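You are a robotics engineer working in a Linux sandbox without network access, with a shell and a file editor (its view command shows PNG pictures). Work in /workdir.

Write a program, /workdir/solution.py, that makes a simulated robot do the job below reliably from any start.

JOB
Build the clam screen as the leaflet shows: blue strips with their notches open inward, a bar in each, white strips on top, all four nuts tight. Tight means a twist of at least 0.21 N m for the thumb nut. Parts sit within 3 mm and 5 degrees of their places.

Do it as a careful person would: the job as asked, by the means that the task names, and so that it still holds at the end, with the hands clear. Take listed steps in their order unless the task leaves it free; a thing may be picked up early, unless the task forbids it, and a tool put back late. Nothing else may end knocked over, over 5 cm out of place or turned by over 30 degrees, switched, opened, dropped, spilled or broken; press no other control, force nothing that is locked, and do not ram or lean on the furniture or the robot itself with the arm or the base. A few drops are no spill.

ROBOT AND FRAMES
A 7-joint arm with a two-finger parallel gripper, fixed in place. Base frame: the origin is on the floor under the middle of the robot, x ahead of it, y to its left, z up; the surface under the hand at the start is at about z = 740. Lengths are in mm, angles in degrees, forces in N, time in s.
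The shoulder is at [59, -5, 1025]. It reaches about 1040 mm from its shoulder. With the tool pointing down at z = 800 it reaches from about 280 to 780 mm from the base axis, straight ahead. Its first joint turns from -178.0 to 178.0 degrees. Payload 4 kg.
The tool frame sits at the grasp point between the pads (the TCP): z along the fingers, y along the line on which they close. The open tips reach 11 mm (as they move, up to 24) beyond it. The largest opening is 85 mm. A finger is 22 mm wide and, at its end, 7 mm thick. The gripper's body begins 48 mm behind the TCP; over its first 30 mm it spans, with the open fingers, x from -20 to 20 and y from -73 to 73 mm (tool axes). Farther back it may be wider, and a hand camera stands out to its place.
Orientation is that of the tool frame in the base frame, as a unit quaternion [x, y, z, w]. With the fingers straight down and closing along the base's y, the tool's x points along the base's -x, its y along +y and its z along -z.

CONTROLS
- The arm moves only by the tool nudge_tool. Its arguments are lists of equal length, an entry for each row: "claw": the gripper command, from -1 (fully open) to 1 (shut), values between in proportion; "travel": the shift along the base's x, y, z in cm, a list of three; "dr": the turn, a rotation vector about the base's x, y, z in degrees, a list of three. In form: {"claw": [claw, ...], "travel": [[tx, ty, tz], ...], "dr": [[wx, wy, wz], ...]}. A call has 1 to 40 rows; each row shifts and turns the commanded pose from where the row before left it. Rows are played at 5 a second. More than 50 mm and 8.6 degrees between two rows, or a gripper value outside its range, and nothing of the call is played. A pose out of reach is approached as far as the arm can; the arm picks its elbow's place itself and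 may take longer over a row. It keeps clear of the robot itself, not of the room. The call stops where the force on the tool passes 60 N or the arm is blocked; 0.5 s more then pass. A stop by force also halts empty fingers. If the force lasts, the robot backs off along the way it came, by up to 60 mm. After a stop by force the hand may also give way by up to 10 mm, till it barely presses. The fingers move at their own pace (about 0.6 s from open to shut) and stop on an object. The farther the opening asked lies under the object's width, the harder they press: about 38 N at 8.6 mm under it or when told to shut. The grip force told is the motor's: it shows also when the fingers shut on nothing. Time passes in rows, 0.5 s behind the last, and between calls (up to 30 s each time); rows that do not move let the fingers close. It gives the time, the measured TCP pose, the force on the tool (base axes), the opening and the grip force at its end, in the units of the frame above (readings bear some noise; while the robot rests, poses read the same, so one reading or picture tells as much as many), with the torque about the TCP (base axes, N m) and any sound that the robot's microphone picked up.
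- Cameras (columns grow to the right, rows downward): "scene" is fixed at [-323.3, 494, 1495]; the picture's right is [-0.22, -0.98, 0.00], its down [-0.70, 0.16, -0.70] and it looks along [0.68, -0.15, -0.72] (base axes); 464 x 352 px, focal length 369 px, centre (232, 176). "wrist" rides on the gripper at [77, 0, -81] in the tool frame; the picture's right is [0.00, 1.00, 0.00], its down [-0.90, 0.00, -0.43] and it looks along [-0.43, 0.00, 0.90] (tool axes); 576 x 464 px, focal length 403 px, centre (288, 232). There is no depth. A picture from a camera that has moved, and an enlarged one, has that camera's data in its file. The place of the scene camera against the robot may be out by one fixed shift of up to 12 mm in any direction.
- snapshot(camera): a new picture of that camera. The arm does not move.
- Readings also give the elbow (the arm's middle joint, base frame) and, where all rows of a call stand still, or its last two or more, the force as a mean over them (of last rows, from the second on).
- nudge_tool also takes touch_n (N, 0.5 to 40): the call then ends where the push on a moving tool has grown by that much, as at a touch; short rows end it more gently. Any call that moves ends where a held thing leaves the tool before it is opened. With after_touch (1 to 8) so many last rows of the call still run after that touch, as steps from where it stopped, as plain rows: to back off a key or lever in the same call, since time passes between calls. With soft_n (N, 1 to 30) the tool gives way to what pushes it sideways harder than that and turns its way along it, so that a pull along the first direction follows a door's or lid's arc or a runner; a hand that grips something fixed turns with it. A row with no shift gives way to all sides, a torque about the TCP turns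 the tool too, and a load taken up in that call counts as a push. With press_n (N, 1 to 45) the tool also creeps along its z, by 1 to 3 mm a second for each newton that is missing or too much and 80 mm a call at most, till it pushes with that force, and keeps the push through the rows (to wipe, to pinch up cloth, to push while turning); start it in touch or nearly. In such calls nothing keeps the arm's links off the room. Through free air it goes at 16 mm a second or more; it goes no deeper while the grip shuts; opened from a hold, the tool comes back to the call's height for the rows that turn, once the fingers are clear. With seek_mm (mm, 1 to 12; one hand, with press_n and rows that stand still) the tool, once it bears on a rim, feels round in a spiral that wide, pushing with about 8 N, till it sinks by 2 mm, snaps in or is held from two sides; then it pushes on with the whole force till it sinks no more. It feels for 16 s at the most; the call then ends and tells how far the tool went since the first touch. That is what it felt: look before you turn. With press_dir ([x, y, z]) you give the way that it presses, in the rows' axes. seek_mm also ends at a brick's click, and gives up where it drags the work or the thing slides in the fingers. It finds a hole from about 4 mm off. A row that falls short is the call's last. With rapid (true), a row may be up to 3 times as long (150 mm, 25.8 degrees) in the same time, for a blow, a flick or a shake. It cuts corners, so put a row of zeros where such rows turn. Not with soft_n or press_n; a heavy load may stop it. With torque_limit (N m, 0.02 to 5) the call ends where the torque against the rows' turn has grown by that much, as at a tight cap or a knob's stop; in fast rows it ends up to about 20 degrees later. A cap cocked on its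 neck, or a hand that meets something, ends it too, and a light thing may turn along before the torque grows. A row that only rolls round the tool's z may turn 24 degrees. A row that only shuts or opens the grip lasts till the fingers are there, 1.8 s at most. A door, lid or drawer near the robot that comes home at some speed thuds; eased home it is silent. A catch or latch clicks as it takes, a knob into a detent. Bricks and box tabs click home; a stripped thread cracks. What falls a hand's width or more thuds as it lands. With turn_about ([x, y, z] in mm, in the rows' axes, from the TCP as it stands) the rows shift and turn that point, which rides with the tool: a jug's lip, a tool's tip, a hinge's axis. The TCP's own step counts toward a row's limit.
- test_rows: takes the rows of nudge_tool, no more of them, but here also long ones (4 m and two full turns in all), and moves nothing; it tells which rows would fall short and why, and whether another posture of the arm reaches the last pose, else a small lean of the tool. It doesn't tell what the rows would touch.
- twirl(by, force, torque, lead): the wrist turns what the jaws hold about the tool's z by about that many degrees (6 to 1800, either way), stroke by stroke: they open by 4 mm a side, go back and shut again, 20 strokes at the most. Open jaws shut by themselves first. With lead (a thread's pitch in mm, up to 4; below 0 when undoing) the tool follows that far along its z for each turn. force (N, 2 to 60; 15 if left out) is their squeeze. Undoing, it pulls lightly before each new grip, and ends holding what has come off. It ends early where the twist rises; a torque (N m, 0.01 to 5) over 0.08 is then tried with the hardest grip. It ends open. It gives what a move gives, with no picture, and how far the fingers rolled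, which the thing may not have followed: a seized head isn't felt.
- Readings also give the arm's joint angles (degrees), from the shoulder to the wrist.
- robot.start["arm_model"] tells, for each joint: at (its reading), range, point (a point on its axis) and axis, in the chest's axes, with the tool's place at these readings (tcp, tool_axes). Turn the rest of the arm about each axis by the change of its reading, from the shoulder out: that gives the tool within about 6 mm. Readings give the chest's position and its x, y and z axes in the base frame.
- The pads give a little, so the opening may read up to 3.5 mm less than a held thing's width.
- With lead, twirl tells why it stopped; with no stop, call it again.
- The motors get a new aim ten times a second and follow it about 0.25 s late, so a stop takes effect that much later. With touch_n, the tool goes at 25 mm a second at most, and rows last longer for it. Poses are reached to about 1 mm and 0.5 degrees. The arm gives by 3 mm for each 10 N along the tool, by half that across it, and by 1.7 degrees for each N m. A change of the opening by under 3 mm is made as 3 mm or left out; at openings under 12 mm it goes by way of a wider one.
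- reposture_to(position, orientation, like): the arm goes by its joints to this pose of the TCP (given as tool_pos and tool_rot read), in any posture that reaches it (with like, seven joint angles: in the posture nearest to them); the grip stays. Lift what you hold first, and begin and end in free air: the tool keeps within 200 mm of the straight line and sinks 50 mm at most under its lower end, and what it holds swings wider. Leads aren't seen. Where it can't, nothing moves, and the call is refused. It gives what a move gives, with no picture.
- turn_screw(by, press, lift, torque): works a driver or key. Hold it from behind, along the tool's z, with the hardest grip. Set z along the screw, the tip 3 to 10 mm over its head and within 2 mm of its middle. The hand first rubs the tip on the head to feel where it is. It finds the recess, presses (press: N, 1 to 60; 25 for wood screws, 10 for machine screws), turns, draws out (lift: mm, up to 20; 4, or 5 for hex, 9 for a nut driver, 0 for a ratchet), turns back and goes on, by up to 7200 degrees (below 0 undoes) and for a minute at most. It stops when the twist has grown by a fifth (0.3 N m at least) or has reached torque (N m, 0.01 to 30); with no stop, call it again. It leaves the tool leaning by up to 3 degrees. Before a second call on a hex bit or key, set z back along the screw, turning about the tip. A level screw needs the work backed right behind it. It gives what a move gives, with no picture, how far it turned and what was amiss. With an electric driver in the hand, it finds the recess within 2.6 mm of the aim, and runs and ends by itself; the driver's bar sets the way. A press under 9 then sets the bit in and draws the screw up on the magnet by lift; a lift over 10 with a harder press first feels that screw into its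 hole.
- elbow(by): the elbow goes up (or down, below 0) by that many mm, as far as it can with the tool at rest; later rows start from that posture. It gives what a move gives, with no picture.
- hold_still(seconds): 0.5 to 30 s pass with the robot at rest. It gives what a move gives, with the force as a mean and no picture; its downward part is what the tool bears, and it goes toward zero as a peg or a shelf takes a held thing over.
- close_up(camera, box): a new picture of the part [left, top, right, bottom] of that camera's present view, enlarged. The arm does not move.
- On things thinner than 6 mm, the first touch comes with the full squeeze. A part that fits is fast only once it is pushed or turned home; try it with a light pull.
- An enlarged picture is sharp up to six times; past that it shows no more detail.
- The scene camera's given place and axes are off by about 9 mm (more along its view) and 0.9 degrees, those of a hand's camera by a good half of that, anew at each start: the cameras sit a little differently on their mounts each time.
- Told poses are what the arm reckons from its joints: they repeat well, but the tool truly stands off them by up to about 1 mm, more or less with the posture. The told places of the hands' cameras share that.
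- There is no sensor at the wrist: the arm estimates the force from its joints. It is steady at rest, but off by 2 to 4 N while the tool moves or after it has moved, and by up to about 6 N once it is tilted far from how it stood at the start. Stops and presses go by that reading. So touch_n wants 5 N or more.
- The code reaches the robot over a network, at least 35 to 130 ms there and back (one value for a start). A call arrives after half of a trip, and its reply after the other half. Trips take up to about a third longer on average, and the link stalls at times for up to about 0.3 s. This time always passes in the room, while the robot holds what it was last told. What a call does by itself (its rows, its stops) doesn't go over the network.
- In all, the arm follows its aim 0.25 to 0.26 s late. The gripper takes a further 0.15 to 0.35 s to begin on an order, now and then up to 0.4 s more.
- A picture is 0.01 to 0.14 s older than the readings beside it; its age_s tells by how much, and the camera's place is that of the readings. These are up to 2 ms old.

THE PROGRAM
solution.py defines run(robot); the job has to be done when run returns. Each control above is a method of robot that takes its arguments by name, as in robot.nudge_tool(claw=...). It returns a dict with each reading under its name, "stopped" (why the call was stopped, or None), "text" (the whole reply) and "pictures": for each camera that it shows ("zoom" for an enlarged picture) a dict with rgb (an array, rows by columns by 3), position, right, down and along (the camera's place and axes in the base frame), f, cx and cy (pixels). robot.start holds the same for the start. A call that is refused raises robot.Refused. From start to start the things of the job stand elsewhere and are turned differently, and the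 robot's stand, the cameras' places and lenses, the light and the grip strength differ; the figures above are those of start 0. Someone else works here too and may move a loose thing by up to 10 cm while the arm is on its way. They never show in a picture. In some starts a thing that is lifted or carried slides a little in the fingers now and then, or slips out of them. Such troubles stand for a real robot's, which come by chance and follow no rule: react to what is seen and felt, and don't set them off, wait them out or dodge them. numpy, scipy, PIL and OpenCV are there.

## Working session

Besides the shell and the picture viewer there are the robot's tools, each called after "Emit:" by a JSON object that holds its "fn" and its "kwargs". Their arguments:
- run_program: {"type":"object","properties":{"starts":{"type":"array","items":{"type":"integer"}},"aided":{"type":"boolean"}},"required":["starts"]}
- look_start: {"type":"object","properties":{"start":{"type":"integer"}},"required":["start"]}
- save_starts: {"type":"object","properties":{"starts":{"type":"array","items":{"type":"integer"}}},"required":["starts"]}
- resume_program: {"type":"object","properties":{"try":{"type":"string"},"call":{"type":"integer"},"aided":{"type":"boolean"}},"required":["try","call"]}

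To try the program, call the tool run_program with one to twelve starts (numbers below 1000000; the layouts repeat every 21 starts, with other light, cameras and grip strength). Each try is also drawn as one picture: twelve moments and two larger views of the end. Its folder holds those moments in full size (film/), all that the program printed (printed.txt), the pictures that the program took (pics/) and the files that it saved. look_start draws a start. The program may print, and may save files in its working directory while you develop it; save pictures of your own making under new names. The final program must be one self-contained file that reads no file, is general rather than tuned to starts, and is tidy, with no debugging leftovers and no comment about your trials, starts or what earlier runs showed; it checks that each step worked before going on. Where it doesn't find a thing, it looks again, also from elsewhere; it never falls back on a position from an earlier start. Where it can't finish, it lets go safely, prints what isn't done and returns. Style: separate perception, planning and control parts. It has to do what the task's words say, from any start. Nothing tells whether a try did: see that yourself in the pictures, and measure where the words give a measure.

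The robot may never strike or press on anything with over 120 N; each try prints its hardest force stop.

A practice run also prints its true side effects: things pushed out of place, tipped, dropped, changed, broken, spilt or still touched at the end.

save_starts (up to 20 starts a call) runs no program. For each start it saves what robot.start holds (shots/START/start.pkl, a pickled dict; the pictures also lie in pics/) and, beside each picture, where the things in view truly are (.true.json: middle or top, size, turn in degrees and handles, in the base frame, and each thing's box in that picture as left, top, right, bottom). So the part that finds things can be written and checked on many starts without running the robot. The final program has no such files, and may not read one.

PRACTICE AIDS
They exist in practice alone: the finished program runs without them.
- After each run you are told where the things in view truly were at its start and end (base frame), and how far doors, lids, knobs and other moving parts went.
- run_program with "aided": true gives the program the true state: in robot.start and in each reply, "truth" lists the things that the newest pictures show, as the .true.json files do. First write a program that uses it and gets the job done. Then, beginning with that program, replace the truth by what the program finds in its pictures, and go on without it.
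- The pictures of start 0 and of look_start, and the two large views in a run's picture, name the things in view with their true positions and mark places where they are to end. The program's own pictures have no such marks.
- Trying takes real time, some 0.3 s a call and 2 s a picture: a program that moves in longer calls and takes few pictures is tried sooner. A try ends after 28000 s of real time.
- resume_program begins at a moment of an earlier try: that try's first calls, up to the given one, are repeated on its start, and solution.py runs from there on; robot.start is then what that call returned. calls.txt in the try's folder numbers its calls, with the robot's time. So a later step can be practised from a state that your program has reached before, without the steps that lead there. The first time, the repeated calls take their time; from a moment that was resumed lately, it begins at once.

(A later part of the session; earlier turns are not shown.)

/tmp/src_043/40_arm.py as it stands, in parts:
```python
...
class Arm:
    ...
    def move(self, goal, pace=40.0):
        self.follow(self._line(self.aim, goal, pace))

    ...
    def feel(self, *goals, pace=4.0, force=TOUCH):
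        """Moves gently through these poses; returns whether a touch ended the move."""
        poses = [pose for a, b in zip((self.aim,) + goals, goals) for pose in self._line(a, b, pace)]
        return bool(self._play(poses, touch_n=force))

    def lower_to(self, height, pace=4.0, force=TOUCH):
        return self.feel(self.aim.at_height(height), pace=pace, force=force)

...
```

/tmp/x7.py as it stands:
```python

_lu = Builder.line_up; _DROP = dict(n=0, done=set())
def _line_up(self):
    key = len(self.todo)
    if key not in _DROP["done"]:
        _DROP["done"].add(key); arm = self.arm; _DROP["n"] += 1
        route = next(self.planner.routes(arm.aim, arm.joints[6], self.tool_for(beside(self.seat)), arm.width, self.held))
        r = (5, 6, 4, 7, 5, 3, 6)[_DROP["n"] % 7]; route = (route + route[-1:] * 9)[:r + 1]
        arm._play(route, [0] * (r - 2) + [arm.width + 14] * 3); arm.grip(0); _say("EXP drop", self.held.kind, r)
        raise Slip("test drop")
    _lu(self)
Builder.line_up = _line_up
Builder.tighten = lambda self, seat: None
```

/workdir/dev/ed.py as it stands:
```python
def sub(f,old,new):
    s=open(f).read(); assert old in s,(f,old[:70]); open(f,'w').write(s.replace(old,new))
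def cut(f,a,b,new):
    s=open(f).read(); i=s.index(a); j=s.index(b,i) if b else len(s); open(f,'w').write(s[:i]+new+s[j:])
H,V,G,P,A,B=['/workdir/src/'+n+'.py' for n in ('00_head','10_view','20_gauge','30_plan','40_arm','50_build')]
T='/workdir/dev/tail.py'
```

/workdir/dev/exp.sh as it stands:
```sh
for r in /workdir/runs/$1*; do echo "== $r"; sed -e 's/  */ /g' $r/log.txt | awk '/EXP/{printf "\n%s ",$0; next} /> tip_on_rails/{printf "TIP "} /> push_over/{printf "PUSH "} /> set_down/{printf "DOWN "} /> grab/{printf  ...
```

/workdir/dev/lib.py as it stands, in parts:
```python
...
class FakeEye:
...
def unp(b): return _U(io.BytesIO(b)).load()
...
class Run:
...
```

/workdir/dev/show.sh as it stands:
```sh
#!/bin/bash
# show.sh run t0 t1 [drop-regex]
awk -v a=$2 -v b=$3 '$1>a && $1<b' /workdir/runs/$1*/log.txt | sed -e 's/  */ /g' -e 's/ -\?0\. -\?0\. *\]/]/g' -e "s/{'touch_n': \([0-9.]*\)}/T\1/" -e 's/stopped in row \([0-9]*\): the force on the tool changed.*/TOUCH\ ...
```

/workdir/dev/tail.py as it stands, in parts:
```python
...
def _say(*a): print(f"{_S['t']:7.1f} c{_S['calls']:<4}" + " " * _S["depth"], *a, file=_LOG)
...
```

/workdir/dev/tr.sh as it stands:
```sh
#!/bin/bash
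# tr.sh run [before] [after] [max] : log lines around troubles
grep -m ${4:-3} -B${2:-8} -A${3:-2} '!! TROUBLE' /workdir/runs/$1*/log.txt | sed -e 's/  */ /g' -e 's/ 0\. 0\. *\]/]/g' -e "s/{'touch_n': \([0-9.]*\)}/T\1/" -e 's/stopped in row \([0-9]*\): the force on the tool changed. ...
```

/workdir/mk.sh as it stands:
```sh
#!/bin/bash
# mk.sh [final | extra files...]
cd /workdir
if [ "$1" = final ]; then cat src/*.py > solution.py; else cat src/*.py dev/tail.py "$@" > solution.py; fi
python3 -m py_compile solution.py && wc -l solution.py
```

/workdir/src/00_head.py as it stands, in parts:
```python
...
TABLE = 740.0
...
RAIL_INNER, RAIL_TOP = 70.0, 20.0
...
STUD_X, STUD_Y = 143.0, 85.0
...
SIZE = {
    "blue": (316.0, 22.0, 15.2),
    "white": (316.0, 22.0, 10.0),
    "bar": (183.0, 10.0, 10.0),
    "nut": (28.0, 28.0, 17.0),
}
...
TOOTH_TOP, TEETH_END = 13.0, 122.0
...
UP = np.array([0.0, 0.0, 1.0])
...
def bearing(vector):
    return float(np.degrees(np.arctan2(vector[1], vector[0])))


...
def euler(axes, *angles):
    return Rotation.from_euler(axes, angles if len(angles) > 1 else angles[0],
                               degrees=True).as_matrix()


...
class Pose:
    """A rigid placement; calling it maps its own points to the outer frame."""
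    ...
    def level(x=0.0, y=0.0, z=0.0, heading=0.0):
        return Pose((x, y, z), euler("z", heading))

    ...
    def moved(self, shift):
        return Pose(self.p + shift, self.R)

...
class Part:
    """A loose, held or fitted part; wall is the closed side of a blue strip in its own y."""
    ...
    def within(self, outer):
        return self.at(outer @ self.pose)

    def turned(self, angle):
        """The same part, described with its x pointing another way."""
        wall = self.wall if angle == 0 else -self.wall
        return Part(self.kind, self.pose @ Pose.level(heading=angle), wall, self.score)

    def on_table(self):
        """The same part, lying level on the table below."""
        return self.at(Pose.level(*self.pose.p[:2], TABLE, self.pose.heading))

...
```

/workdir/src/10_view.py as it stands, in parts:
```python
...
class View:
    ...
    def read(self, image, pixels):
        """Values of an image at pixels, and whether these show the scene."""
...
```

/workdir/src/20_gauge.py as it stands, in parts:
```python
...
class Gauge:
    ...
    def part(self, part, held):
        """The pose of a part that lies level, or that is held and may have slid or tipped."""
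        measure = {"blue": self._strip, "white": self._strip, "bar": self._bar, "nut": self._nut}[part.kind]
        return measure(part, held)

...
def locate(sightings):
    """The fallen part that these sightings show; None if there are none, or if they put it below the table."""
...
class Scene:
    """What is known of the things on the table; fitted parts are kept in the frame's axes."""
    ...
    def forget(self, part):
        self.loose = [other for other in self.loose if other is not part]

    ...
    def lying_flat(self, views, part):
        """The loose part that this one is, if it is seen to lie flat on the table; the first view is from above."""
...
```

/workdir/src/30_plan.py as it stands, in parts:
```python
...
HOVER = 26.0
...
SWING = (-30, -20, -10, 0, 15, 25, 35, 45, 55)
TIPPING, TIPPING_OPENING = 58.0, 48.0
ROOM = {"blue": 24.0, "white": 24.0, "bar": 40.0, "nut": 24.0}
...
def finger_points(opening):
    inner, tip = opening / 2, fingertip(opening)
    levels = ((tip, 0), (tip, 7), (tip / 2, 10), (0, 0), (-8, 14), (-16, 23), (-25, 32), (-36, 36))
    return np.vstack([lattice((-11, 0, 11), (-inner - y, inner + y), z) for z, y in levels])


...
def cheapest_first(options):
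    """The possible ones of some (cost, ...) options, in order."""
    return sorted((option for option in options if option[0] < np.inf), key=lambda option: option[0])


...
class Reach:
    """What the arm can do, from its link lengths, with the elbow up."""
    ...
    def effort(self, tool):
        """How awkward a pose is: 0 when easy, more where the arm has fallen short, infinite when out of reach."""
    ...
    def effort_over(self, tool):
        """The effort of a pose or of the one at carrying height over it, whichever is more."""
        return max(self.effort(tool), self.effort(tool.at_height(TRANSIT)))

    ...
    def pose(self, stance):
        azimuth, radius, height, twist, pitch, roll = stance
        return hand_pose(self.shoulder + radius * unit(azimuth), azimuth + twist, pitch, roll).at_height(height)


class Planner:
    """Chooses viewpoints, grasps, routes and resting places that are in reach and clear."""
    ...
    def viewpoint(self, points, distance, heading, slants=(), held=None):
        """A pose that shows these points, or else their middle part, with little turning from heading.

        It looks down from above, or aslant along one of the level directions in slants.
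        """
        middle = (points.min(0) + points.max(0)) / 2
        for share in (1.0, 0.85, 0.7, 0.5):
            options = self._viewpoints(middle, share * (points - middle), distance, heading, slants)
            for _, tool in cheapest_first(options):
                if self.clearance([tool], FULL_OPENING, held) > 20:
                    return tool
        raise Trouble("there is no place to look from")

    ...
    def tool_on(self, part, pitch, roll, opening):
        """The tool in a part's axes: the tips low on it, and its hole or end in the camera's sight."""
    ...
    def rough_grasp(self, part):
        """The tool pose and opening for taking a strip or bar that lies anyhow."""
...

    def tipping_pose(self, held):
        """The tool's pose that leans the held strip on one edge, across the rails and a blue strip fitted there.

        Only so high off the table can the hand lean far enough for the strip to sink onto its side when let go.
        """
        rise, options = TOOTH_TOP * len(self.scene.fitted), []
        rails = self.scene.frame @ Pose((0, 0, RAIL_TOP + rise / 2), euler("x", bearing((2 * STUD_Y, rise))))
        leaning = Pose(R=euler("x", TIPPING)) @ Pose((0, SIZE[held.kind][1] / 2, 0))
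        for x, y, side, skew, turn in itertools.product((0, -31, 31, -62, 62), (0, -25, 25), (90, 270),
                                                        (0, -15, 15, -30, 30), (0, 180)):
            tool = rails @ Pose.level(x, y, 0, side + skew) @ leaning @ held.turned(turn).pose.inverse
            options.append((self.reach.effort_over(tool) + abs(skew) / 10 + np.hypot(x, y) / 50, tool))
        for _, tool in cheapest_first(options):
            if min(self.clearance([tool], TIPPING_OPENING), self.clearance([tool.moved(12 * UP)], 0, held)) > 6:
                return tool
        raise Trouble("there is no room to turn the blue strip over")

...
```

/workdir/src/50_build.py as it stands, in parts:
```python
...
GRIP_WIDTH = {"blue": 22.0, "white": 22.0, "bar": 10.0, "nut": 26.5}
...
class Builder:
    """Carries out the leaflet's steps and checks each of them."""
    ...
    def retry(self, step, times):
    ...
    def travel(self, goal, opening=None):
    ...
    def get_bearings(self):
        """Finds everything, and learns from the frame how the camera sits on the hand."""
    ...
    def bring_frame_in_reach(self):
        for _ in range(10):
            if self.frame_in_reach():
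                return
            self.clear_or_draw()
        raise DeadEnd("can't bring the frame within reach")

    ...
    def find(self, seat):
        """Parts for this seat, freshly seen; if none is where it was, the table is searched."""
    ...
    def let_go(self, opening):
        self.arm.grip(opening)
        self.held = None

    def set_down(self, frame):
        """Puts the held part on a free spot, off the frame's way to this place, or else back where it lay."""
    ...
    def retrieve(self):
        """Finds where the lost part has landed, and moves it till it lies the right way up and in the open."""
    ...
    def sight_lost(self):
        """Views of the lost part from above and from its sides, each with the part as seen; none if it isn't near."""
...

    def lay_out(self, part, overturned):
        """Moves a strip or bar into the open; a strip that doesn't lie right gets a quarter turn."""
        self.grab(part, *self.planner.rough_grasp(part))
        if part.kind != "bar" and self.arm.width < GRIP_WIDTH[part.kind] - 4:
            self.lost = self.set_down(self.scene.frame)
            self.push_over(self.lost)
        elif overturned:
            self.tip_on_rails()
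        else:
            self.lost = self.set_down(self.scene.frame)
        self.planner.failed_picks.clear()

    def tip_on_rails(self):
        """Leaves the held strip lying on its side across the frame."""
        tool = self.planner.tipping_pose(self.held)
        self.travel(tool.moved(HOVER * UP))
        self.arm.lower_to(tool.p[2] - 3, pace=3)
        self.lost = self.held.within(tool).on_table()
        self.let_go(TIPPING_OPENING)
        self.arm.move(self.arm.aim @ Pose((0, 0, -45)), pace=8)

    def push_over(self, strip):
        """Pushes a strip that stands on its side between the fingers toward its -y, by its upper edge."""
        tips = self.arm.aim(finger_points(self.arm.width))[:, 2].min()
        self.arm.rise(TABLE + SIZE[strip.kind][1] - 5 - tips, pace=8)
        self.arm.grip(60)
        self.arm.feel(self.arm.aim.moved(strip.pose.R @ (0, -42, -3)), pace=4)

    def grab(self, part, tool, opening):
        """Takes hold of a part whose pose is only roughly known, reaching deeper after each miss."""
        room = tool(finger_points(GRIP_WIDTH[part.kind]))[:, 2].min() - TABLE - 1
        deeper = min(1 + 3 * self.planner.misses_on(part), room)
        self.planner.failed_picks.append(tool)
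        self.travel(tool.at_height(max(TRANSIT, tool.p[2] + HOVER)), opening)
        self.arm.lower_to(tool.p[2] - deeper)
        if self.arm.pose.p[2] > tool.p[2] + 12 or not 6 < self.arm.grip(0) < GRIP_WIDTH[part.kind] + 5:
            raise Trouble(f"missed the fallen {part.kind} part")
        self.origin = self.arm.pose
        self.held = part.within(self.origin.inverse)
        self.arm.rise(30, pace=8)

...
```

```bash
cd /workdir && dev/exp.sh 045
```

```text
== /workdir/runs/045_start133

 109.4 c57 EXP probe 58.0 22 15.6 
 117.2 c60 EXP probe 58.0 48 6.2 
 125.3 c63 EXP probe 66.0 22 9.0 
 132.6 c66 EXP probe 66.0 48 0.7 wall1 wall1 
 149.4 c80 EXP state 0 1 GRAB TIP 
 188.2 c100 EXP state 1 None GRAB DOWN PUSH 
 213.1 c112 EXP real GRAB [ 234.4 c124 !! TROUBLE grab pic27 missed the fallen blue part] GRAB DOWN PUSH GRAB DOWN PUSH GRAB DOWN PUSH wall0 GRAB DOWN PUSH GRAB DOWN PUSH GRAB DOWN PUSH GRAB DOWN PUSH GRAB DOWN PUSH wall1 SEAT wall0 
 661.3 c380 EXP state 0 None GRAB DOWN PUSH wall0 
 696.7 c401 EXP state 1 0 GRAB DOWN PUSH 
 721.2 c413 EXP real GRAB DOWN PUSH GRAB DOWN PUSH GRAB DOWN PUSH wall0 GRAB DOWN PUSH wall0 GRAB DOWN PUSH GRAB DOWN PUSH GRAB DOWN PUSH GRAB DOWN PUSH wall0 [ 1056.1 c624 !! TROUBLE fetch pic114 the blue part lies awkwardly] GRAB DOWN PUSH GRAB DOWN PUSH GRAB DOWN PUSH GRAB DOWN PUSH GRAB DOWN PUSH GRAB DOWN PUSH GRAB DOWN PUSH GRAB DOWN PUSH wall0 [ 1427.5 c837 !! TROUBLE fetch pic152 the blue part lies awkwardly] GRAB DOWN PUSH GRAB DOWN PUSH GRAB DOWN PUSH GRAB DOWN PUSH GRAB DOWN PUSH GRAB DOWN PUSH GRAB DOWN PUSH GRAB DOWN PUSH wall0 [ 1759.8 c1050 !! TROUBLE fetch pic190 the blue part lies awkwardly] GRAB DOWN [ 1789.4 c1069 !! TROUBLE set_down pic194 the part slipped out of the fingers] wall0 GRAB DOWN PUSH GRAB DOWN PUSH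 GRAB DOWN PUSH GRAB DOWN PUSH GRAB DOWN PUSH wall-1 wall0 [ 2013.7 c1195 !! TROUBLE fetch pic215 the blue part lies awkwardly] 
== /workdir/runs/045_start136

 99.3 c57 EXP probe 58.0 22 14.3 
 106.8 c60 EXP probe 58.0 48 6.0 
 114.7 c63 EXP probe 66.0 22 9.2 
 122.0 c66 EXP probe 66.0 48 0.8 wall1 wall1 
 139.9 c79 EXP state 0 1 GRAB TIP 
 176.7 c99 EXP state 1 None GRAB DOWN PUSH 
 201.0 c111 EXP real wall0 GRAB DOWN PUSH wall0 GRAB DOWN PUSH wall0 GRAB DOWN PUSH wall0 GRAB DOWN PUSH wall0 GRAB DOWN PUSH wall0 GRAB DOWN PUSH wall0 GRAB DOWN PUSH wall0 GRAB DOWN PUSH wall1 SEAT wall0 wall0 
 619.7 c363 EXP state 0 0 GRAB DOWN PUSH 
 657.3 c384 EXP state 1 None GRAB DOWN PUSH 
 681.1 c396 EXP real wall0 GRAB DOWN PUSH GRAB DOWN PUSH GRAB DOWN PUSH GRAB DOWN PUSH GRAB DOWN PUSH GRAB DOWN PUSH GRAB DOWN PUSH GRAB DOWN PUSH wall0 [ 1002.7 c604 !! TROUBLE fetch pic110 the blue part lies awkwardly] wall0 GRAB DOWN PUSH wall-1 wall0 [ 1063.8 c643 !! TROUBLE fetch pic119 the blue part lies awkwardly] wall0 GRAB DOWN PUSH GRAB DOWN PUSH GRAB DOWN PUSH GRAB DOWN PUSH GRAB DOWN PUSH GRAB DOWN PUSH GRAB DOWN PUSH GRAB DOWN PUSH wall0 [ 1428.5 c860 !! TROUBLE fetch pic157 the blue part lies awkwardly] wall0 GRAB DOWN PUSH GRAB DOWN PUSH wall0 GRAB DOWN PUSH wall0 GRAB DOWN PUSH wall0 GRAB DOWN PUSH wall0 GRAB DOWN PUSH wall0 GRAB DOWN PUSH wall0 GRAB DOWN PUSH wall0 [ 1803.3 c1072 !! TROUBLE fetch pic195 the blue part lies awkwardly] wall0 GRAB DOWN PUSH wall0 GRAB DOWN PUSH wall0 GRAB DOWN PUSH wall0 GRAB DOWN PUSH wall0 GRAB DOWN PUSH wall0 GRAB DOWN PUSH wall0 GRAB DOWN PUSH wall0 GRAB DOWN PUSH wall0 [ 2172.4 c1292 !! TROUBLE fetch pic233 the blue part lies awkwardly] 
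```

```bash
cd /workdir && python - <<'E'
exec(open('/workdir/dev/ed.py').read())
cut(P,'    def tipping_pose(self','        for _, tool in cheapest_first(options):\n            if min(','''    def tipping_pose(self, held):
        """The tool's pose that leans the held strip on its -y edge, across the rails and a blue strip fitted there.

        Only so high off the table can the hand lean far enough for the strip to sink over when it is let go.
        """
        rise, options = TOOTH_TOP * len(self.scene.fitted), []
        rails = self.scene.frame @ Pose((0, 0, RAIL_TOP + rise / 2), euler("x", bearing((2 * STUD_Y, rise))))
        leaning = Pose(R=euler("x", TIPPING)) @ Pose((0, SIZE[held.kind][1] / 2, 0)) @ held.pose.inverse
        for x, y, side, skew in itertools.product((0, -31, 31, -62, 62), (0, -25, 25), (90, 270), (0, -15, 15, -30, 30)):
            tool = rails @ Pose.level(x, y, 0, side + skew) @ leaning
            options.append((self.reach.effort_over(tool) + abs(skew) / 10 + np.hypot(x, y) / 50, tool))
''')
sub(P,'TIPPING, TIPPING_OPENING = 58.0, 48.0','TIPPING, TIPPING_OPENING = 62.0, 44.0')
cut(B,'    def lay_out(self','    def grab(self','''    def lay_out(self, part, overturned):
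        """Moves a strip or bar into the open; a strip that doesn't lie right gets a quarter turn toward its -y."""
        self.grab(part, *self.planner.rough_grasp(part))
        on_side = self.arm.width < GRIP_WIDTH[part.kind] - 4
        if part.kind == "blue" and (overturned or on_side):
            self.tip_on_rails()
        else:
            self.lost = self.set_down(self.scene.frame)
            if on_side:
                self.push_over(self.lost)
        self.planner.failed_picks.clear()

    def tip_on_rails(self):
        """Leaves the held strip lying across the frame, turned onto its next face."""
        tool = self.planner.tipping_pose(self.held)
        self.travel(tool.moved(HOVER * UP))
        self.arm.lower_to(tool.p[2] - 4, pace=3)
        self.lost = self.held.within(tool).on_table()
        self.let_go(TIPPING_OPENING)
        self.arm.move(self.arm.aim @ Pose((0, 0, -45)), pace=8)

    def push_over(self, strip):
        """Lays down a strip that stands on edge between the open fingers; a rising stroke keeps it from sliding."""
        start = self.arm.aim.moved((TABLE + 9 - self.arm.aim(finger_points(self.arm.width))[:, 2].min()) * UP)
        self.arm.feel(start, start.moved(strip.pose.R @ (0, -30, 18)), pace=3)

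''')
E
cat > /tmp/q.py <<'E'
exec(open('/workdir/dev/lib.py').read())
import warnings; warnings.simplefilter('ignore')
done=set()
for d in sorted(glob.glob('/workdir/runs/0*'))[::-1]:
    name=d.split('/')[-1]; lay=int(name.split('start')[1])%21
    if lay in done or name[:3] in('040','042','044','045'): continue
    try:
        r=Run(name); cs=[unp(b) for n,c,b in r.log['check'] if n=='seat_strip'][:2]; assert len(cs)==2
    except Exception as e: continue
    done.add(lay); out=[]
    for st in cs:
        sc=Scene(); sc.__dict__.update(st['scene']); re=Reach.__new__(Reach); re.shortfalls=[]; re.__dict__.update(st['reach']); pl=Planner(sc,FakeEye(),re)
        for (pitch,off),turn in itertools.product(((0,0),(14,20),(-14,-44)),(0,180)):
            hold=pl.tool_on(Part('blue',Pose((0,0,TABLE))),pitch,0,40); hold=hold.moved((off-hold.p[0],0,0))
            try: t=pl.tipping_pose(Part('blue',hold.inverse).turned(turn)); out.append(f"{re.effort(t):.1f}")
            except Trouble: out.append('---')
    print(lay,' '.join(out))
E
python /tmp/q.py
cat > /tmp/x14.py <<'E'

def _turn(self, n):
    global TIPPING, TIPPING_OPENING
    if self.held: self.lost = self.set_down(self.scene.frame)
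    s = self.sight_lost(); p = locate(s)
    flat = self.scene.lying_flat([v for v, _ in s], p)
    _say("EXP state", p.kind, n, flat and flat.wall)
    keep = TIPPING, TIPPING_OPENING
    if n == 0: TIPPING, TIPPING_OPENING = (68.0, 44.0) if p.kind == "blue" else (73.0, 36.0)
    try:
        p = p.turned(180) if n == 1 else p
        self.grab(p, *self.planner.rough_grasp(p)); _say("EXP width", self.arm.width); self.tip_on_rails(); self.planner.failed_picks.clear()
    finally: TIPPING, TIPPING_OPENING = keep
def _retrieve(self):
    if self.held: self.lost = self.set_down(self.scene.frame)
    self.retrieve()
def _build(self):
    self.get_bearings()
    self.bring_frame_in_reach()
    for k in range(2):
        self.lost = self.find(self.todo[0])[0]; self.scene.forget(self.lost)
        for n in range(2):
            self.retry(lambda: _turn(self, n), 3)
        _say("EXP real")
        self.retry(self.fit, 2 + 1)
        self.scene.fitted.append(self.todo.pop(0)); self.placed = False
        if k == 0:
            self.lost = self.find(self.todo[-5])[0]; self.scene.forget(self.lost)
            self.retry(lambda: _turn(self, 0), 3); _say("EXP white real"); self.retry(lambda: _retrieve(self), 2)
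Builder.build = _build
E
./mk.sh /tmp/x14.py
```

```text
5 1.5 1.6 2.1 2.2 1.1 1.1 1.4 1.5 1.9 2.1 1.2 1.2
12 1.0 1.5 1.6 1.5 0.4 1.3 0.9 1.8 1.5 1.8 0.3 1.2
17 1.5 1.5 2.2 2.1 1.1 1.1 1.4 1.4 2.0 2.0 1.1 1.2
11 1.5 1.4 2.3 2.2 1.0 0.9 1.4 1.3 2.1 2.0 0.9 0.9
10 1.6 1.3 2.0 2.0 1.0 0.7 1.5 1.2 2.3 1.8 0.9 0.6
9 --- --- --- --- --- --- --- --- --- --- --- ---
4 1.6 1.4 2.2 2.0 1.1 1.0 1.5 1.3 2.2 1.8 1.1 1.1
7 1.1 0.8 1.0 1.4 1.4 0.3 1.2 0.7 1.3 1.3 1.3 0.3
19 --- --- --- --- --- --- --- --- --- --- --- ---
18 1.3 0.9 1.2 1.5 1.4 0.3 1.5 0.8 1.5 1.4 1.3 0.3
16 1.7 1.3 2.3 1.9 1.1 0.7 1.6 1.2 2.2 1.8 1.0 0.7
15 1.4 1.5 2.1 2.3 0.9 1.0 1.3 1.4 2.0 2.2 0.8 0.9
14 1.9 0.9 1.5 1.6 1.4 0.5 2.0 0.9 1.8 1.4 1.4 0.5
3 1.8 1.1 1.8 1.8 1.1 0.5 1.7 1.0 2.0 1.7 1.0 0.5
0 1.6 1.4 2.5 2.1 1.0 0.8 1.4 1.3 2.2 1.9 0.9 0.8
6 1.3 1.7 1.9 1.8 1.0 1.2 1.3 1.6 1.8 2.1 2.6 1.2
1 1.5 1.5 2.2 2.1 1.0 1.0 1.4 1.4 2.1 2.0 1.0 1.0
8 1.8 1.3 1.9 1.9 1.2 1.0 1.7 1.2 2.2 1.7 1.2 1.2
2 1.7 1.3 2.3 2.0 1.1 0.7 1.6 1.2 2.3 1.8 1.0 0.7
13 1.5 1.1 1.3 1.4 2.1 0.4 1.6 1.0 1.6 1.7 2.0 2.4
2342 solution.py
```

Emit:
{"fn": "run_program", "kwargs": {"starts": [133,136,131], "aided": true}}

```text
start 133: the program ran to its end; ended at 773 s after 431 calls; force stops 0; side effects: none; picture: runs/046_start133/film.png
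truly, at the start (base frame, mm): screen frame middle [450.0, 149.0, 769.0], turned -87.0 degrees; steel bar middle [521.0, 592.0, 750.0], turned -83.0 degrees; steel bar middle [522.0, 562.0, 750.0], turned -83.0 degrees; steel bar middle [527.0, 532.0, 750.0], turned -83.0 degrees; steel bar middle [534.0, 503.0, 750.0], turned -83.0 degrees; steel bar middle [538.0, 473.0, 750.0], turned -83.0 degrees; steel bar middle [538.0, 443.0, 750.0], turned -83.0 degrees; steel bar middle [539.0, 413.0, 750.0], turned -83.0 degrees; steel bar middle [545.0, 383.0, 750.0], turned -83.0 degrees; notched strip middle [455.0, -75.0, 748.0], turned 1.0 degrees; clamp strip middle [428.0, -175.0, 745.0], turned 1.0 degrees; notched strip middle [452.0, -124.0, 748.0], turned 0.0 degrees; clamp strip middle [559.0, -356.0, 745.0], turned 20.0 degrees; thumb nut middle [390.0, 403.0, 748.0], turned 152.0 degrees; thumb nut middle [264.0, -97.0, 748.0], turned -2.0 degrees; thumb nut middle [336.0, 389.0, 748.0], turned -99.0 degrees
truly, at the end (base frame, mm): screen frame middle [447.0, 149.0, 769.0], turned -87.0 degrees; steel bar middle [521.0, 592.0, 750.0], turned -83.0 degrees; steel bar middle [522.0, 562.0, 750.0], turned -83.0 degrees; steel bar middle [527.0, 532.0, 750.0], turned -83.0 degrees; steel bar middle [534.0, 503.0, 750.0], turned -83.0 degrees; steel bar middle [538.0, 473.0, 750.0], turned -83.0 degrees; steel bar middle [538.0, 443.0, 750.0], turned -83.0 degrees; steel bar middle [539.0, 413.0, 750.0], turned -83.0 degrees; steel bar middle [545.0, 383.0, 750.0], turned -83.0 degrees; notched strip middle [532.0, 154.0, 768.0], turned -87.0 degrees; clamp strip middle [479.0, -138.0, 745.0], turned 165.0 degrees; notched strip middle [362.0, 144.0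, 768.0], turned 93.0 degrees; clamp strip middle [559.0, -356.0, 745.0], turned 20.0 degrees; thumb nut middle [390.0, 403.0, 748.0], turned 152.0 degrees; thumb nut middle [264.0, -97.0, 748.0], turned -2.0 degrees; thumb nut middle [336.0, 389.0, 748.0], turned -99.0 degrees
troubles: 0

start 136: the program ran to its end; ended at 860 s after 532 calls; force stops 0; side effects: none; picture: runs/046_start136/film.png
truly, at the start (base frame, mm): screen frame middle [389.0, 370.0, 769.0], turned -47.0 degrees; steel bar middle [83.0, 682.0, 750.0], turned -23.0 degrees; steel bar middle [109.0, 668.0, 750.0], turned -23.0 degrees; steel bar middle [137.0, 657.0, 750.0], turned -23.0 degrees; steel bar middle [166.0, 648.0, 750.0], turned -23.0 degrees; steel bar middle [194.0, 637.0, 750.0], turned -23.0 degrees; steel bar middle [220.0, 622.0, 750.0], turned -23.0 degrees; steel bar middle [247.0, 608.0, 750.0], turned -23.0 degrees; steel bar middle [275.0, 597.0, 750.0], turned -23.0 degrees; notched strip middle [499.0, 195.0, 748.0], turned 47.0 degrees; clamp strip middle [572.0, 97.0, 745.0], turned 38.0 degrees; notched strip middle [509.0, 133.0, 748.0], turned 47.0 degrees; clamp strip middle [725.0, 31.0, 745.0], turned 57.0 degrees; thumb nut middle [212.0, 329.0, 748.0], turned -146.0 degrees; thumb nut middle [151.0, 440.0, 748.0], turned 177.0 degrees; thumb nut middle [349.0, 206.0, 748.0], turned 77.0 degrees
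truly, at the end (base frame, mm): screen frame middle [388.0, 372.0, 769.0], turned -46.0 degrees; steel bar middle [83.0, 682.0, 750.0], turned -23.0 degrees; steel bar middle [109.0, 668.0, 750.0], turned -23.0 degrees; steel bar middle [137.0, 657.0, 750.0], turned -23.0 degrees; steel bar middle [166.0, 648.0, 750.0], turned -23.0 degrees; steel bar middle [194.0, 637.0, 750.0], turned -23.0 degrees; steel bar middle [220.0, 622.0, 750.0], turned -23.0 degrees; steel bar middle [247.0, 608.0, 750.0], turned -23.0 degrees; steel bar middle [275.0, 597.0, 750.0], turned -23.0 degrees; notched strip middle [326.0, 312.0, 768.0], turned 134.0 degrees; clamp strip middle [732.0, 174.0, 745.0], turned 30.0 degrees; notched strip middle [450.0, 430.0, 768.0], turned -46.0 degrees; clamp strip middle [725.0, 31.0, 745.0], turned 57.0 degrees; thumb nut middle [212.0, 329.0, 748.0], turned -146.0 degrees; thumb nut middle [151.0, 440.0, 748.0], turned 177.0 degrees; thumb nut middle [349.0, 206.0, 748.0], turned 77.0 degrees
troubles: 0

start 131: the program ran to its end; ended at 803 s after 460 calls; force stops 0; side effects: none; picture: runs/046_start131/film.png
truly, at the start (base frame, mm): screen frame middle [421.0, 483.0, 769.0], turned -35.0 degrees; steel bar middle [37.0, 735.0, 750.0], turned -16.0 degrees; steel bar middle [65.0, 724.0, 750.0], turned -16.0 degrees; steel bar middle [94.0, 717.0, 750.0], turned -16.0 degrees; steel bar middle [124.0, 712.0, 750.0], turned -16.0 degrees; steel bar middle [153.0, 704.0, 750.0], turned -16.0 degrees; steel bar middle [181.0, 693.0, 750.0], turned -16.0 degrees; steel bar middle [209.0, 682.0, 750.0], turned -16.0 degrees; steel bar middle [238.0, 676.0, 750.0], turned -16.0 degrees; notched strip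 middle [527.0, 264.0, 748.0], turned 46.0 degrees; clamp strip middle [594.0, 177.0, 745.0], turned 44.0 degrees; notched strip middle [541.0, 204.0, 748.0], turned 43.0 degrees; clamp strip middle [660.0, 57.0, 745.0], turned -116.0 degrees; thumb nut middle [351.0, 260.0, 748.0], turned 152.0 degrees; thumb nut middle [251.0, 303.0, 748.0], turned 0.0 degrees; thumb nut middle [340.0, 334.0, 748.0], turned -124.0 degrees
truly, at the end (base frame, mm): screen frame middle [421.0, 484.0, 769.0], turned -35.0 degrees; steel bar middle [37.0, 735.0, 750.0], turned -16.0 degrees; steel bar middle [65.0, 724.0, 750.0], turned -16.0 degrees; steel bar middle [94.0, 717.0, 750.0], turned -16.0 degrees; steel bar middle [124.0, 712.0, 750.0], turned -16.0 degrees; steel bar middle [153.0, 704.0, 750.0], turned -16.0 degrees; steel bar middle [181.0, 693.0, 750.0], turned -16.0 degrees; steel bar middle [209.0, 682.0, 750.0], turned -16.0 degrees; steel bar middle [238.0, 676.0, 750.0], turned -16.0 degrees; notched strip middle [373.0, 414.0, 768.0], turned 145.0 degrees; clamp strip middle [604.0, 272.0, 745.0], turned 30.0 degrees; notched strip middle [470.0, 554.0, 768.0], turned -35.0 degrees; clamp strip middle [660.0, 57.0, 745.0], turned -116.0 degrees; thumb nut middle [351.0, 260.0, 748.0], turned 152.0 degrees; thumb nut middle [251.0, 303.0, 748.0], turned 0.0 degrees; thumb nut middle [340.0, 334.0, 748.0], turned -124.0 degrees
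troubles: 1
```

```bash
cd /workdir && dev/exp.sh 046 | cut -c1-420
```

```text
== /workdir/runs/046_start131
wall1 wall1 wall1 
 107.7 c67 EXP state blue 0 1 GRAB 
 120.2 c72 EXP width 22.1 TIP 
 141.9 c86 EXP state blue 1 None GRAB 
 153.2 c91 EXP width 12.0 TIP 
 162.6 c96 EXP real GRAB DOWN wall0 GRAB [ 222.6 c128 !! TROUBLE grab pic30 the part slipped out of the fingers] wall0 GRAB TIP GRAB TIP GRAB DOWN wall1 wall1 SEAT 
 472.9 c256 EXP state white 0 0 GRAB 
 485.1 c261 EXP width 22.1 TIP 
 498.0 c266 EXP white real GRAB DOWN PUSH wall1 wall1 
 563.4 c308 EXP state blue 0 1 GRAB 
 575.4 c313 EXP width 22.1 TIP 
 599.7 c327 EXP state blue 1 None GRAB 
 610.5 c332 EXP width 12.0 TIP 
 619.9 c337 EXP real GRAB DOWN wall0 GRAB TIP GRAB TIP GRAB DOWN wall1 wall1 SEAT 
== /workdir/runs/046_start133
wall1 wall1 
 111.6 c66 EXP state blue 0 1 GRAB 
 124.3 c71 EXP width 21.8 TIP 
 150.1 c86 EXP state blue 1 None GRAB 
 161.8 c91 EXP width 12.1 TIP 
 171.8 c96 EXP real GRAB DOWN wall0 GRAB TIP GRAB TIP GRAB DOWN wall-1 wall1 SEAT 
 399.4 c226 EXP state white 0 0 GRAB 
 410.9 c231 EXP width 21.8 TIP 
 424.2 c236 EXP white real GRAB DOWN PUSH wall-1 wall-1 
 488.1 c278 EXP state blue 0 -1 GRAB 
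 499.9 c283 EXP width 21.8 TIP 
 525.4 c297 EXP state blue 1 None GRAB 
 536.9 c302 EXP width 12.1 TIP 
 546.9 c307 EXP real GRAB DOWN wall0 GRAB TIP GRAB TIP GRAB DOWN wall1 wall1 SEAT 
== /workdir/runs/046_start136
wall1 wall1 
 108.2 c67 EXP state blue 0 1 GRAB 
 120.5 c72 EXP width 22.0 TIP 
 144.5 c87 EXP state blue 1 None GRAB 
 155.8 c92 EXP width 12.0 TIP 
 165.3 c97 EXP real GRAB DOWN wall0 GRAB TIP GRAB TIP GRAB DOWN wall1 wall1 SEAT 
 367.6 c225 EXP state white 0 0 GRAB 
 379.8 c230 EXP width 22.0 TIP 
 389.6 c235 EXP white real GRAB DOWN PUSH wall1 wall1 
 447.7 c280 EXP state blue 0 1 GRAB 
 460.2 c285 EXP width 22.0 TIP 
 482.5 c300 EXP state blue 1 None GRAB 
 493.3 c305 EXP width 12.0 TIP 
 502.4 c310 EXP real GRAB DOWN wall0 GRAB TIP GRAB DOWN wall0 GRAB TIP GRAB DOWN wall0 GRAB TIP GRAB TIP GRAB DOWN wall1 SEAT 
```

```bash
cd /workdir && W=150 Q='s/ q \[[^]]*\]//' dev/show.sh 046_start136 540 720 'notching\|repos\|w 85\|> lay_out\|> tip_on\|> set_down\|free_spot\|lying_flat\|wall_side' | sed -e 's/\[(.*)\] blue/blue/' | head -48; dev/tr.sh 046_start131 5 0
```

```text
 542.4 = triangulate blue[550.42 180.08 740.71 30.12 0.23 0. ]w0 [8.95 7.67] truth [(3, [548.0, 178.0, 748.0], 30.
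 542.4 > grab blue[ 550.42 180.08 740.71 -149.88 -0.23 0. ]w0 [550.51 180.13 765.68 30.12 0.23 180. ] 40 
 546.3 . nudge 13 [550.4, 179.3, 845.7] F [-2.2, 0.6, -2.8] w 40.4 
 551.1 . nudge 21 T8.0 [550.7, 180.2, 765.8] F [-0.4, 2.3, -1.0] w 40.4 
 552.2 . nudge 1 [550.7, 180.2, 766.0] F [-0.4, 1.9, -1.0] w 22.0 
 554.0 . nudge 6 [550.7, 179.6, 795.3] F [-0.5, 1.1, -3.8] w 22.0 
 554.0 = tipping_pose pic69 [378.26 387.22 788.04 44.05 4.24 117.92]
 557.5 . nudge 14 [378.3, 386.6, 814.5] F [-1.5, 1.9, -0.7] w 22.0 
 560.2 . nudge 11 T8.0 [378.6, 387.1, 786.4] F [-0.1, 1.2, 2.7] w 22.0 
 561.6 . nudge 1 [378.3, 387.0, 785.4] F [0.0, 2.1, -1.0] w 44.5 
 563.7 . nudge 8 [352.1, 416.8, 806.1] F [-0.5, 1.3, -1.4] w 44.5 
 573.1 = triangulate blue[393.74 365.99 765.08 44.71 3.98 0. ]w0 [43.64 21.69] truth [(1, [394.0, 365.0, 771.0], 
 573.1 > grab blue[ 393.74 365.99 765.08 -135.29 -3.98 0. ]w0 [394.97 367.21 789.99 44.71 3.98 180. ] 40 
 577.7 . nudge 13 [395.6, 367.2, 845.6] F [-1.5, 1.3, -0.4] w 40.0 
 581.3 . nudge 15 T8.0 [395.2, 367.5, 789.6] F [-1.3, 0.1, -3.3] w 40.0 
 582.5 . nudge 1 [395.2, 367.6, 789.8] F [-1.5, 0.1, -3.7] w 22.0 
 584.2 . nudge 6 [395.3, 367.0, 819.4] F [-1.6, 2.4, -1.4] w 22.0 
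 587.2 . nudge 11 [550.5, 180.2, 791.2] F [-0.7, -0.1, -1.5] w 22.0 
 589.7 . nudge 10 T8.0 [550.8, 180.8, 766.7] F [-0.6, 2.1, 3.0] w 22.0 
 591.3 . nudge 1 [550.6, 180.8, 766.7] F [-0.4, 1.0, -1.9] w 30.4 
 603.8 = triangulate blue[548.91 179.87 740.96 30.25]w0 [8.56 8.56] truth [(1, [550.0, 180.0, 748.0], 30.0)]
 603.8 > grab blue[ 548.91 179.87 740.96 -149.75]w0 [548.91 179.87 765.92 30.25 0. 180. ] 40 
 607.8 . nudge 13 [549.0, 179.9, 845.4] F [-1.4, -0.6, -1.5] w 39.6 
 612.6 . nudge 21 T8.0 [549.1, 180.2, 765.3] F [-1.4, 2.1, -2.3] w 39.6 
 613.7 . nudge 1 [549.1, 180.2, 765.5] F [-0.9, 2.2, -2.1] w 22.0 
 615.5 . nudge 6 [548.7, 180.3, 794.9] F [-2.4, 0.7, -3.6] w 22.0 
 615.5 = tipping_pose pic75 [378.7 386.88 787.48 43.8 4.51 117.93]
 618.9 . nudge 14 [378.7, 386.8, 814.3] F [1.0, 1.9, -3.0] w 22.0 
 621.7 . nudge 11 T8.0 [379.2, 386.7, 786.3] F [-1.1, 0.8, 3.6] w 22.0 
 623.3 . nudge 1 [379.2, 386.7, 786.3] F [-0.4, 1.3, -0.2] w 44.5 
 625.4 . nudge 8 [352.4, 416.8, 805.2] F [-0.4, 0.5, -2.0] w 44.5 
 634.8 = triangulate blue[397.19 369.49 764.6 44.07 3.97 0. ]w0 [43.12 21.25] truth [(2, [397.0, 368.0, 771.0], 4
 634.8 > grab blue[397.19 369.49 764.6 44.07 3.97 0. ]w0 [398.43 370.69 789.51 44.07 3.97 180. ] 40 
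 639.3 . nudge 13 [399.3, 369.9, 845.2] F [-0.7, 0.7, -1.4] w 40.4 
 642.9 . nudge 15 T8.0 [398.5, 370.2, 788.2] F [-1.6, 1.0, 0.1] w 40.4 
 644.1 . nudge 1 [398.4, 370.2, 788.3] F [-1.5, 1.1, 0.2] w 22.0 
 645.8 . nudge 6 [398.4, 370.6, 818.4] F [-0.8, 1.2, -3.3] w 22.0 
 648.8 . nudge 11 [550.0, 179.3, 789.3] F [-1.1, 1.8, -3.7] w 22.0 
 651.7 . nudge 10 T8.0 [550.6, 179.9, 765.1] F [-0.7, -1.2, -2.4] w 22.0 TOUCH10
 653.2 . nudge 1 [549.9, 179.8, 764.9] F [-2.1, -0.2, -2.1] w 30.4 
 667.3 = triangulate blue[549.74 179.79 740.84 30.16 -0.12 0. ]w0 [8.12 8.77] truth [(1, [549.0, 179.0, 748.0], 30
 667.3 > grab blue[ 549.74 179.79 740.84 -149.84 0.12 0. ]w0 [549.69 179.76 765.81 30.16 -0.12 180. ] 40 
 671.2 . nudge 13 [549.7, 179.2, 844.0] F [-2.2, -0.3, -2.5] w 40.4 
 675.8 . nudge 20 T8.0 [549.3, 179.4, 764.2] F [-1.1, -0.1, -1.3] w 40.4 
 676.9 . nudge 1 [549.5, 179.4, 764.3] F [-0.4, 0.1, -1.8] w 22.0 
 678.7 . nudge 6 [549.7, 179.3, 794.7] F [-3.0, 1.1, -2.5] w 22.0 
 678.7 = tipping_pose pic81 [379.01 385.57 787.38 44.17 4.13 118.03]
 682.1 . nudge 14 [378.9, 385.9, 812.6] F [0.1, 1.5, -3.3] w 22.0 
 211.2 c123 > grab blue[123.18 489.05 740.99 134.79 0.12 0. ]w0 [123.15 489.09 765.96 134.79 0.12 180. ] 40 
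 215.3 c125 . nudge 13 [123.6, 488.5, 844.8] F [-0.3, 0.9, 0.2] w 40.0 q [53, 49, -51, 92, 42, 60, 18] 
 219.8 c126 . nudge 20 T8.0 [122.7, 488.7, 764.5] F [-0.6, -0.6, -0.2] w 40.0 q [56, 55, -45, 95, 48, 51, 13] 
 221.0 c127 . nudge 1 [122.8, 488.8, 764.7] F [-0.4, -0.8, 0.5] w 22.1 q [56, 55, -45, 95, 48, 51, 13] 
 222.6 c128 . nudge 6 [123.5, 489.0, 794.8] F [-1.0, 0.5, 0.7] w 0.0 q [56, 52, -47, 94, 46, 54, 15] stopped in row 6: the held thing left the tool; the commanded pose is now the measured on
 222.6 c128 !! TROUBLE grab pic30 the part slipped out of the fingers
```

```bash
cd /workdir && sed -i 's/TIPPING, TIPPING_OPENING = 62.0, 44.0/TIPPING, TIPPING_OPENING = 66.0, 44.0/' src/30_plan.py && python /tmp/q.py | awk '{n=0; for(i=2;i<=NF;i++) if($i=="---") n++; printf "%s:%d ",$1,n}'; echo; rm -rf /tmp/src_047; cp -r src /tmp/src_047; ./mk.sh /tmp/x7.py
```

```text
10:0 7:0 5:0 12:0 17:0 11:0 9:12 4:0 19:12 18:0 16:0 15:0 14:0 3:0 0:0 6:0 1:0 8:0 2:0 13:0 
2325 solution.py
```

Emit:
{"fn": "run_program", "kwargs": {"starts": [134,136,137,138], "aided": true}}

```text
start 134: the program ran to its end; ended at 2282 s after 1436 calls; force stops 0; side effects: screen nut3 on the floor; picture: runs/047_start134/film.png
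truly, at the start (base frame, mm): screen frame middle [402.0, 526.0, 769.0], turned -54.0 degrees; steel bar middle [-30.0, 767.0, 750.0], turned -60.0 degrees; steel bar middle [-18.0, 740.0, 750.0], turned -60.0 degrees; steel bar middle [-2.0, 714.0, 750.0], turned -60.0 degrees; steel bar middle [16.0, 690.0, 750.0], turned -60.0 degrees; steel bar middle [31.0, 664.0, 750.0], turned -60.0 degrees; steel bar middle [44.0, 637.0, 750.0], turned -60.0 degrees; steel bar middle [56.0, 609.0, 750.0], turned -60.0 degrees; steel bar middle [72.0, 584.0, 750.0], turned -60.0 degrees; notched strip middle [483.0, 296.0, 748.0], turned 47.0 degrees; clamp strip middle [575.0, 195.0, 745.0], turned -120.0 degrees; notched strip middle [510.0, 254.0, 748.0], turned 44.0 degrees; clamp strip middle [761.0, 213.0, 745.0], turned 37.0 degrees; thumb nut middle [366.0, 305.0, 748.0], turned 74.0 degrees; thumb nut middle [285.0, 401.0, 748.0], turned 76.0 degrees; thumb nut middle [210.0, 414.0, 748.0], turned -39.0 degrees
truly, at the end (base frame, mm): screen frame middle [386.0, 504.0, 769.0], turned -34.0 degrees; steel bar middle [297.0, 565.0, 770.0], turned -34.0 degrees; steel bar middle [322.0, 547.0, 770.0], turned -34.0 degrees; steel bar middle [349.0, 531.0, 770.0], turned -34.0 degrees; steel bar middle [374.0, 512.0, 770.0], turned -34.0 degrees; steel bar middle [399.0, 495.0, 770.0], turned -34.0 degrees; steel bar middle [450.0, 461.0, 770.0], turned -34.0 degrees; steel bar middle [425.0, 478.0, 770.0], turned -34.0 degrees; steel bar middle [476.0, 443.0, 770.0], turned 39.0 degrees; notched strip middle [338.0, 433.0, 768.0], turned 146.0 degrees; clamp strip middle [339.0, 434.0, 780.0], turned -34.0 degrees; notched strip middle [435.0, 574.0, 768.0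], turned -34.0 degrees; clamp strip middle [435.0, 574.0, 780.0], turned 146.0 degrees; thumb nut middle [220.0, 513.0, 800.0], turned 129.0 degrees; thumb nut middle [457.0, 353.0, 800.0], turned -58.0 degrees; thumb nut middle [552.0, 494.0, 800.0], turned -44.0 degrees
Not finished: missed the fallen nut part. Still to fit: nut.
troubles: 31

start 136: the program ran to its end; ended at 2675 s after 1540 calls; force stops 0; side effects: none; picture: runs/047_start136/film.png
truly, at the start (base frame, mm): screen frame middle [389.0, 370.0, 769.0], turned -47.0 degrees; steel bar middle [83.0, 682.0, 750.0], turned -23.0 degrees; steel bar middle [109.0, 668.0, 750.0], turned -23.0 degrees; steel bar middle [137.0, 657.0, 750.0], turned -23.0 degrees; steel bar middle [166.0, 648.0, 750.0], turned -23.0 degrees; steel bar middle [194.0, 637.0, 750.0], turned -23.0 degrees; steel bar middle [220.0, 622.0, 750.0], turned -23.0 degrees; steel bar middle [247.0, 608.0, 750.0], turned -23.0 degrees; steel bar middle [275.0, 597.0, 750.0], turned -23.0 degrees; notched strip middle [499.0, 195.0, 748.0], turned 47.0 degrees; clamp strip middle [572.0, 97.0, 745.0], turned 38.0 degrees; notched strip middle [509.0, 133.0, 748.0], turned 47.0 degrees; clamp strip middle [725.0, 31.0, 745.0], turned 57.0 degrees; thumb nut middle [212.0, 329.0, 748.0], turned -146.0 degrees; thumb nut middle [151.0, 440.0, 748.0], turned 177.0 degrees; thumb nut middle [349.0, 206.0, 748.0], turned 77.0 degrees
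truly, at the end (base frame, mm): screen frame middle [388.0, 373.0, 769.0], turned -46.0 degrees; steel bar middle [356.0, 406.0, 770.0], turned -46.0 degrees; steel bar middle [377.0, 384.0, 770.0], turned -45.0 degrees; steel bar middle [318.0, 558.0, 745.0], turned -41.0 degrees; steel bar middle [421.0, 340.0, 770.0], turned -46.0 degrees; steel bar middle [464.0, 295.0, 770.0], turned -45.0 degrees; steel bar middle [442.0, 318.0, 770.0], turned -46.0 degrees; steel bar middle [399.0, 362.0, 770.0], turned 134.0 degrees; steel bar middle [300.0, 566.0, 745.0], turned -35.0 degrees; notched strip middle [327.0, 313.0, 768.0], turned 134.0 degrees; clamp strip middle [572.0, 97.0, 745.0], turned 38.0 degrees; notched strip middle [450.0, 433.0, 768.0], turned -46.0 degrees; clamp strip middle [725.0, 31.0, 745.0], turned 57.0 degrees; thumb nut middle [212.0, 329.0, 748.0], turned -146.0 degrees; thumb nut middle [151.0, 440.0, 748.0], turned 177.0 degrees; thumb nut middle [349.0, 206.0, 748.0], turned 77.0 degrees
Not finished: a bar part lies askew. Still to fit: bar, bar, white, white, nut, nut, nut, nut.
troubles: 21

start 137: the program ran to its end; ended at 1683 s after 1007 calls; force stops 0; side effects: none; picture: runs/047_start137/film.png
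truly, at the start (base frame, mm): screen frame middle [412.0, 419.0, 769.0], turned -41.0 degrees; steel bar middle [124.0, 764.0, 750.0], turned -42.0 degrees; steel bar middle [144.0, 742.0, 750.0], turned -42.0 degrees; steel bar middle [167.0, 722.0, 750.0], turned -42.0 degrees; steel bar middle [192.0, 705.0, 750.0], turned -42.0 degrees; steel bar middle [214.0, 685.0, 750.0], turned -42.0 degrees; steel bar middle [234.0, 663.0, 750.0], turned -42.0 degrees; steel bar middle [255.0, 641.0, 750.0], turned -42.0 degrees; steel bar middle [278.0, 622.0, 750.0], turned -42.0 degrees; notched strip middle [574.0, 271.0, 748.0], turned 45.0 degrees; clamp strip middle [662.0, 152.0, 745.0], turned 46.0 degrees; notched strip middle [572.0, 183.0, 748.0], turned 50.0 degrees; clamp strip middle [733.0, 85.0, 745.0], turned 45.0 degrees; thumb nut middle [117.0, 564.0, 748.0], turned 89.0 degrees; thumb nut middle [234.0, 378.0, 748.0], turned 150.0 degrees; thumb nut middle [366.0, 227.0, 748.0], turned -167.0 degrees
truly, at the end (base frame, mm): screen frame middle [411.0, 420.0, 769.0], turned -41.0 degrees; steel bar middle [375.0, 450.0, 770.0], turned -42.0 degrees; steel bar middle [399.0, 430.0, 770.0], turned -42.0 degrees; steel bar middle [423.0, 409.0, 770.0], turned -42.0 degrees; steel bar middle [325.0, 598.0, 745.0], turned 137.0 degrees; steel bar middle [446.0, 389.0, 770.0], turned -42.0 degrees; steel bar middle [469.0, 369.0, 770.0], turned -42.0 degrees; steel bar middle [330.0, 588.0, 745.0], turned -43.0 degrees; steel bar middle [493.0, 348.0, 770.0], turned -42.0 degrees; notched strip middle [468.0, 484.0, 768.0], turned -41.0 degrees; clamp strip middle [662.0, 152.0, 745.0], turned 46.0 degrees; notched strip middle [354.0, 356.0,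 768.0], turned 139.0 degrees; clamp strip middle [733.0, 85.0, 745.0], turned 45.0 degrees; thumb nut middle [117.0, 564.0, 748.0], turned 89.0 degrees; thumb nut middle [234.0, 378.0, 748.0], turned 150.0 degrees; thumb nut middle [366.0, 227.0, 748.0], turned -167.0 degrees
Not finished: the frame is not where it was. Still to fit: bar, bar, white, white, nut, nut, nut, nut.
troubles: 24

start 138: the program ran to its end; ended at 2159 s after 1357 calls; force stops 0; side effects: screen nut3 on the floor; picture: runs/047_start138/film.png
truly, at the start (base frame, mm): screen frame middle [426.0, 282.0, 769.0], turned -40.0 degrees; steel bar middle [147.0, 625.0, 750.0], turned -77.0 degrees; steel bar middle [151.0, 595.0, 750.0], turned -77.0 degrees; steel bar middle [159.0, 566.0, 750.0], turned -77.0 degrees; steel bar middle [169.0, 538.0, 750.0], turned -77.0 degrees; steel bar middle [177.0, 509.0, 750.0], turned -77.0 degrees; steel bar middle [181.0, 479.0, 750.0], turned -77.0 degrees; steel bar middle [186.0, 449.0, 750.0], turned -77.0 degrees; steel bar middle [194.0, 421.0, 750.0], turned -77.0 degrees; notched strip middle [657.0, 171.0, 748.0], turned 46.0 degrees; clamp strip middle [684.0, 73.0, 745.0], turned -126.0 degrees; notched strip middle [778.0, -79.0, 748.0], turned 51.0 degrees; clamp strip middle [713.0, 9.0, 745.0], turned 46.0 degrees; thumb nut middle [183.0, 274.0, 748.0], turned 11.0 degrees; thumb nut middle [515.0, 39.0, 748.0], turned 166.0 degrees; thumb nut middle [263.0, 202.0, 748.0], turned 149.0 degrees
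truly, at the end (base frame, mm): screen frame middle [426.0, 283.0, 769.0], turned -40.0 degrees; steel bar middle [414.0, 293.0, 770.0], turned -40.0 degrees; steel bar middle [462.0, 253.0, 770.0], turned -40.0 degrees; steel bar middle [390.0, 312.0, 770.0], turned -40.0 degrees; steel bar middle [438.0, 273.0, 770.0], turned -40.0 degrees; steel bar middle [485.0, 233.0, 770.0], turned -40.0 degrees; steel bar middle [342.0, 352.0, 770.0], turned 140.0 degrees; steel bar middle [366.0, 332.0, 770.0], turned -40.0 degrees; steel bar middle [510.0, 214.0, 770.0], turned -40.0 degrees; notched strip middle [481.0, 349.0, 768.0], turned -40.0 degrees; clamp strip middle [372.0, 218.0, 780.0], turned 140.0 degrees; notched strip middle [371.0, 217.0, 768.0], turned 140.0 degrees; clamp strip middle [481.0, 348.0, 780.0], turned 140.0 degrees; thumb nut middle [262.0, 309.0, 800.0], turned 73.0 degrees; thumb nut middle [482.0, 126.0, 800.0], turned -33.0 degrees; thumb nut middle [590.0, 257.0, 800.0], turned 101.0 degrees
Not finished: the frame is not where it was. Still to fit: nut.
troubles: 30
```

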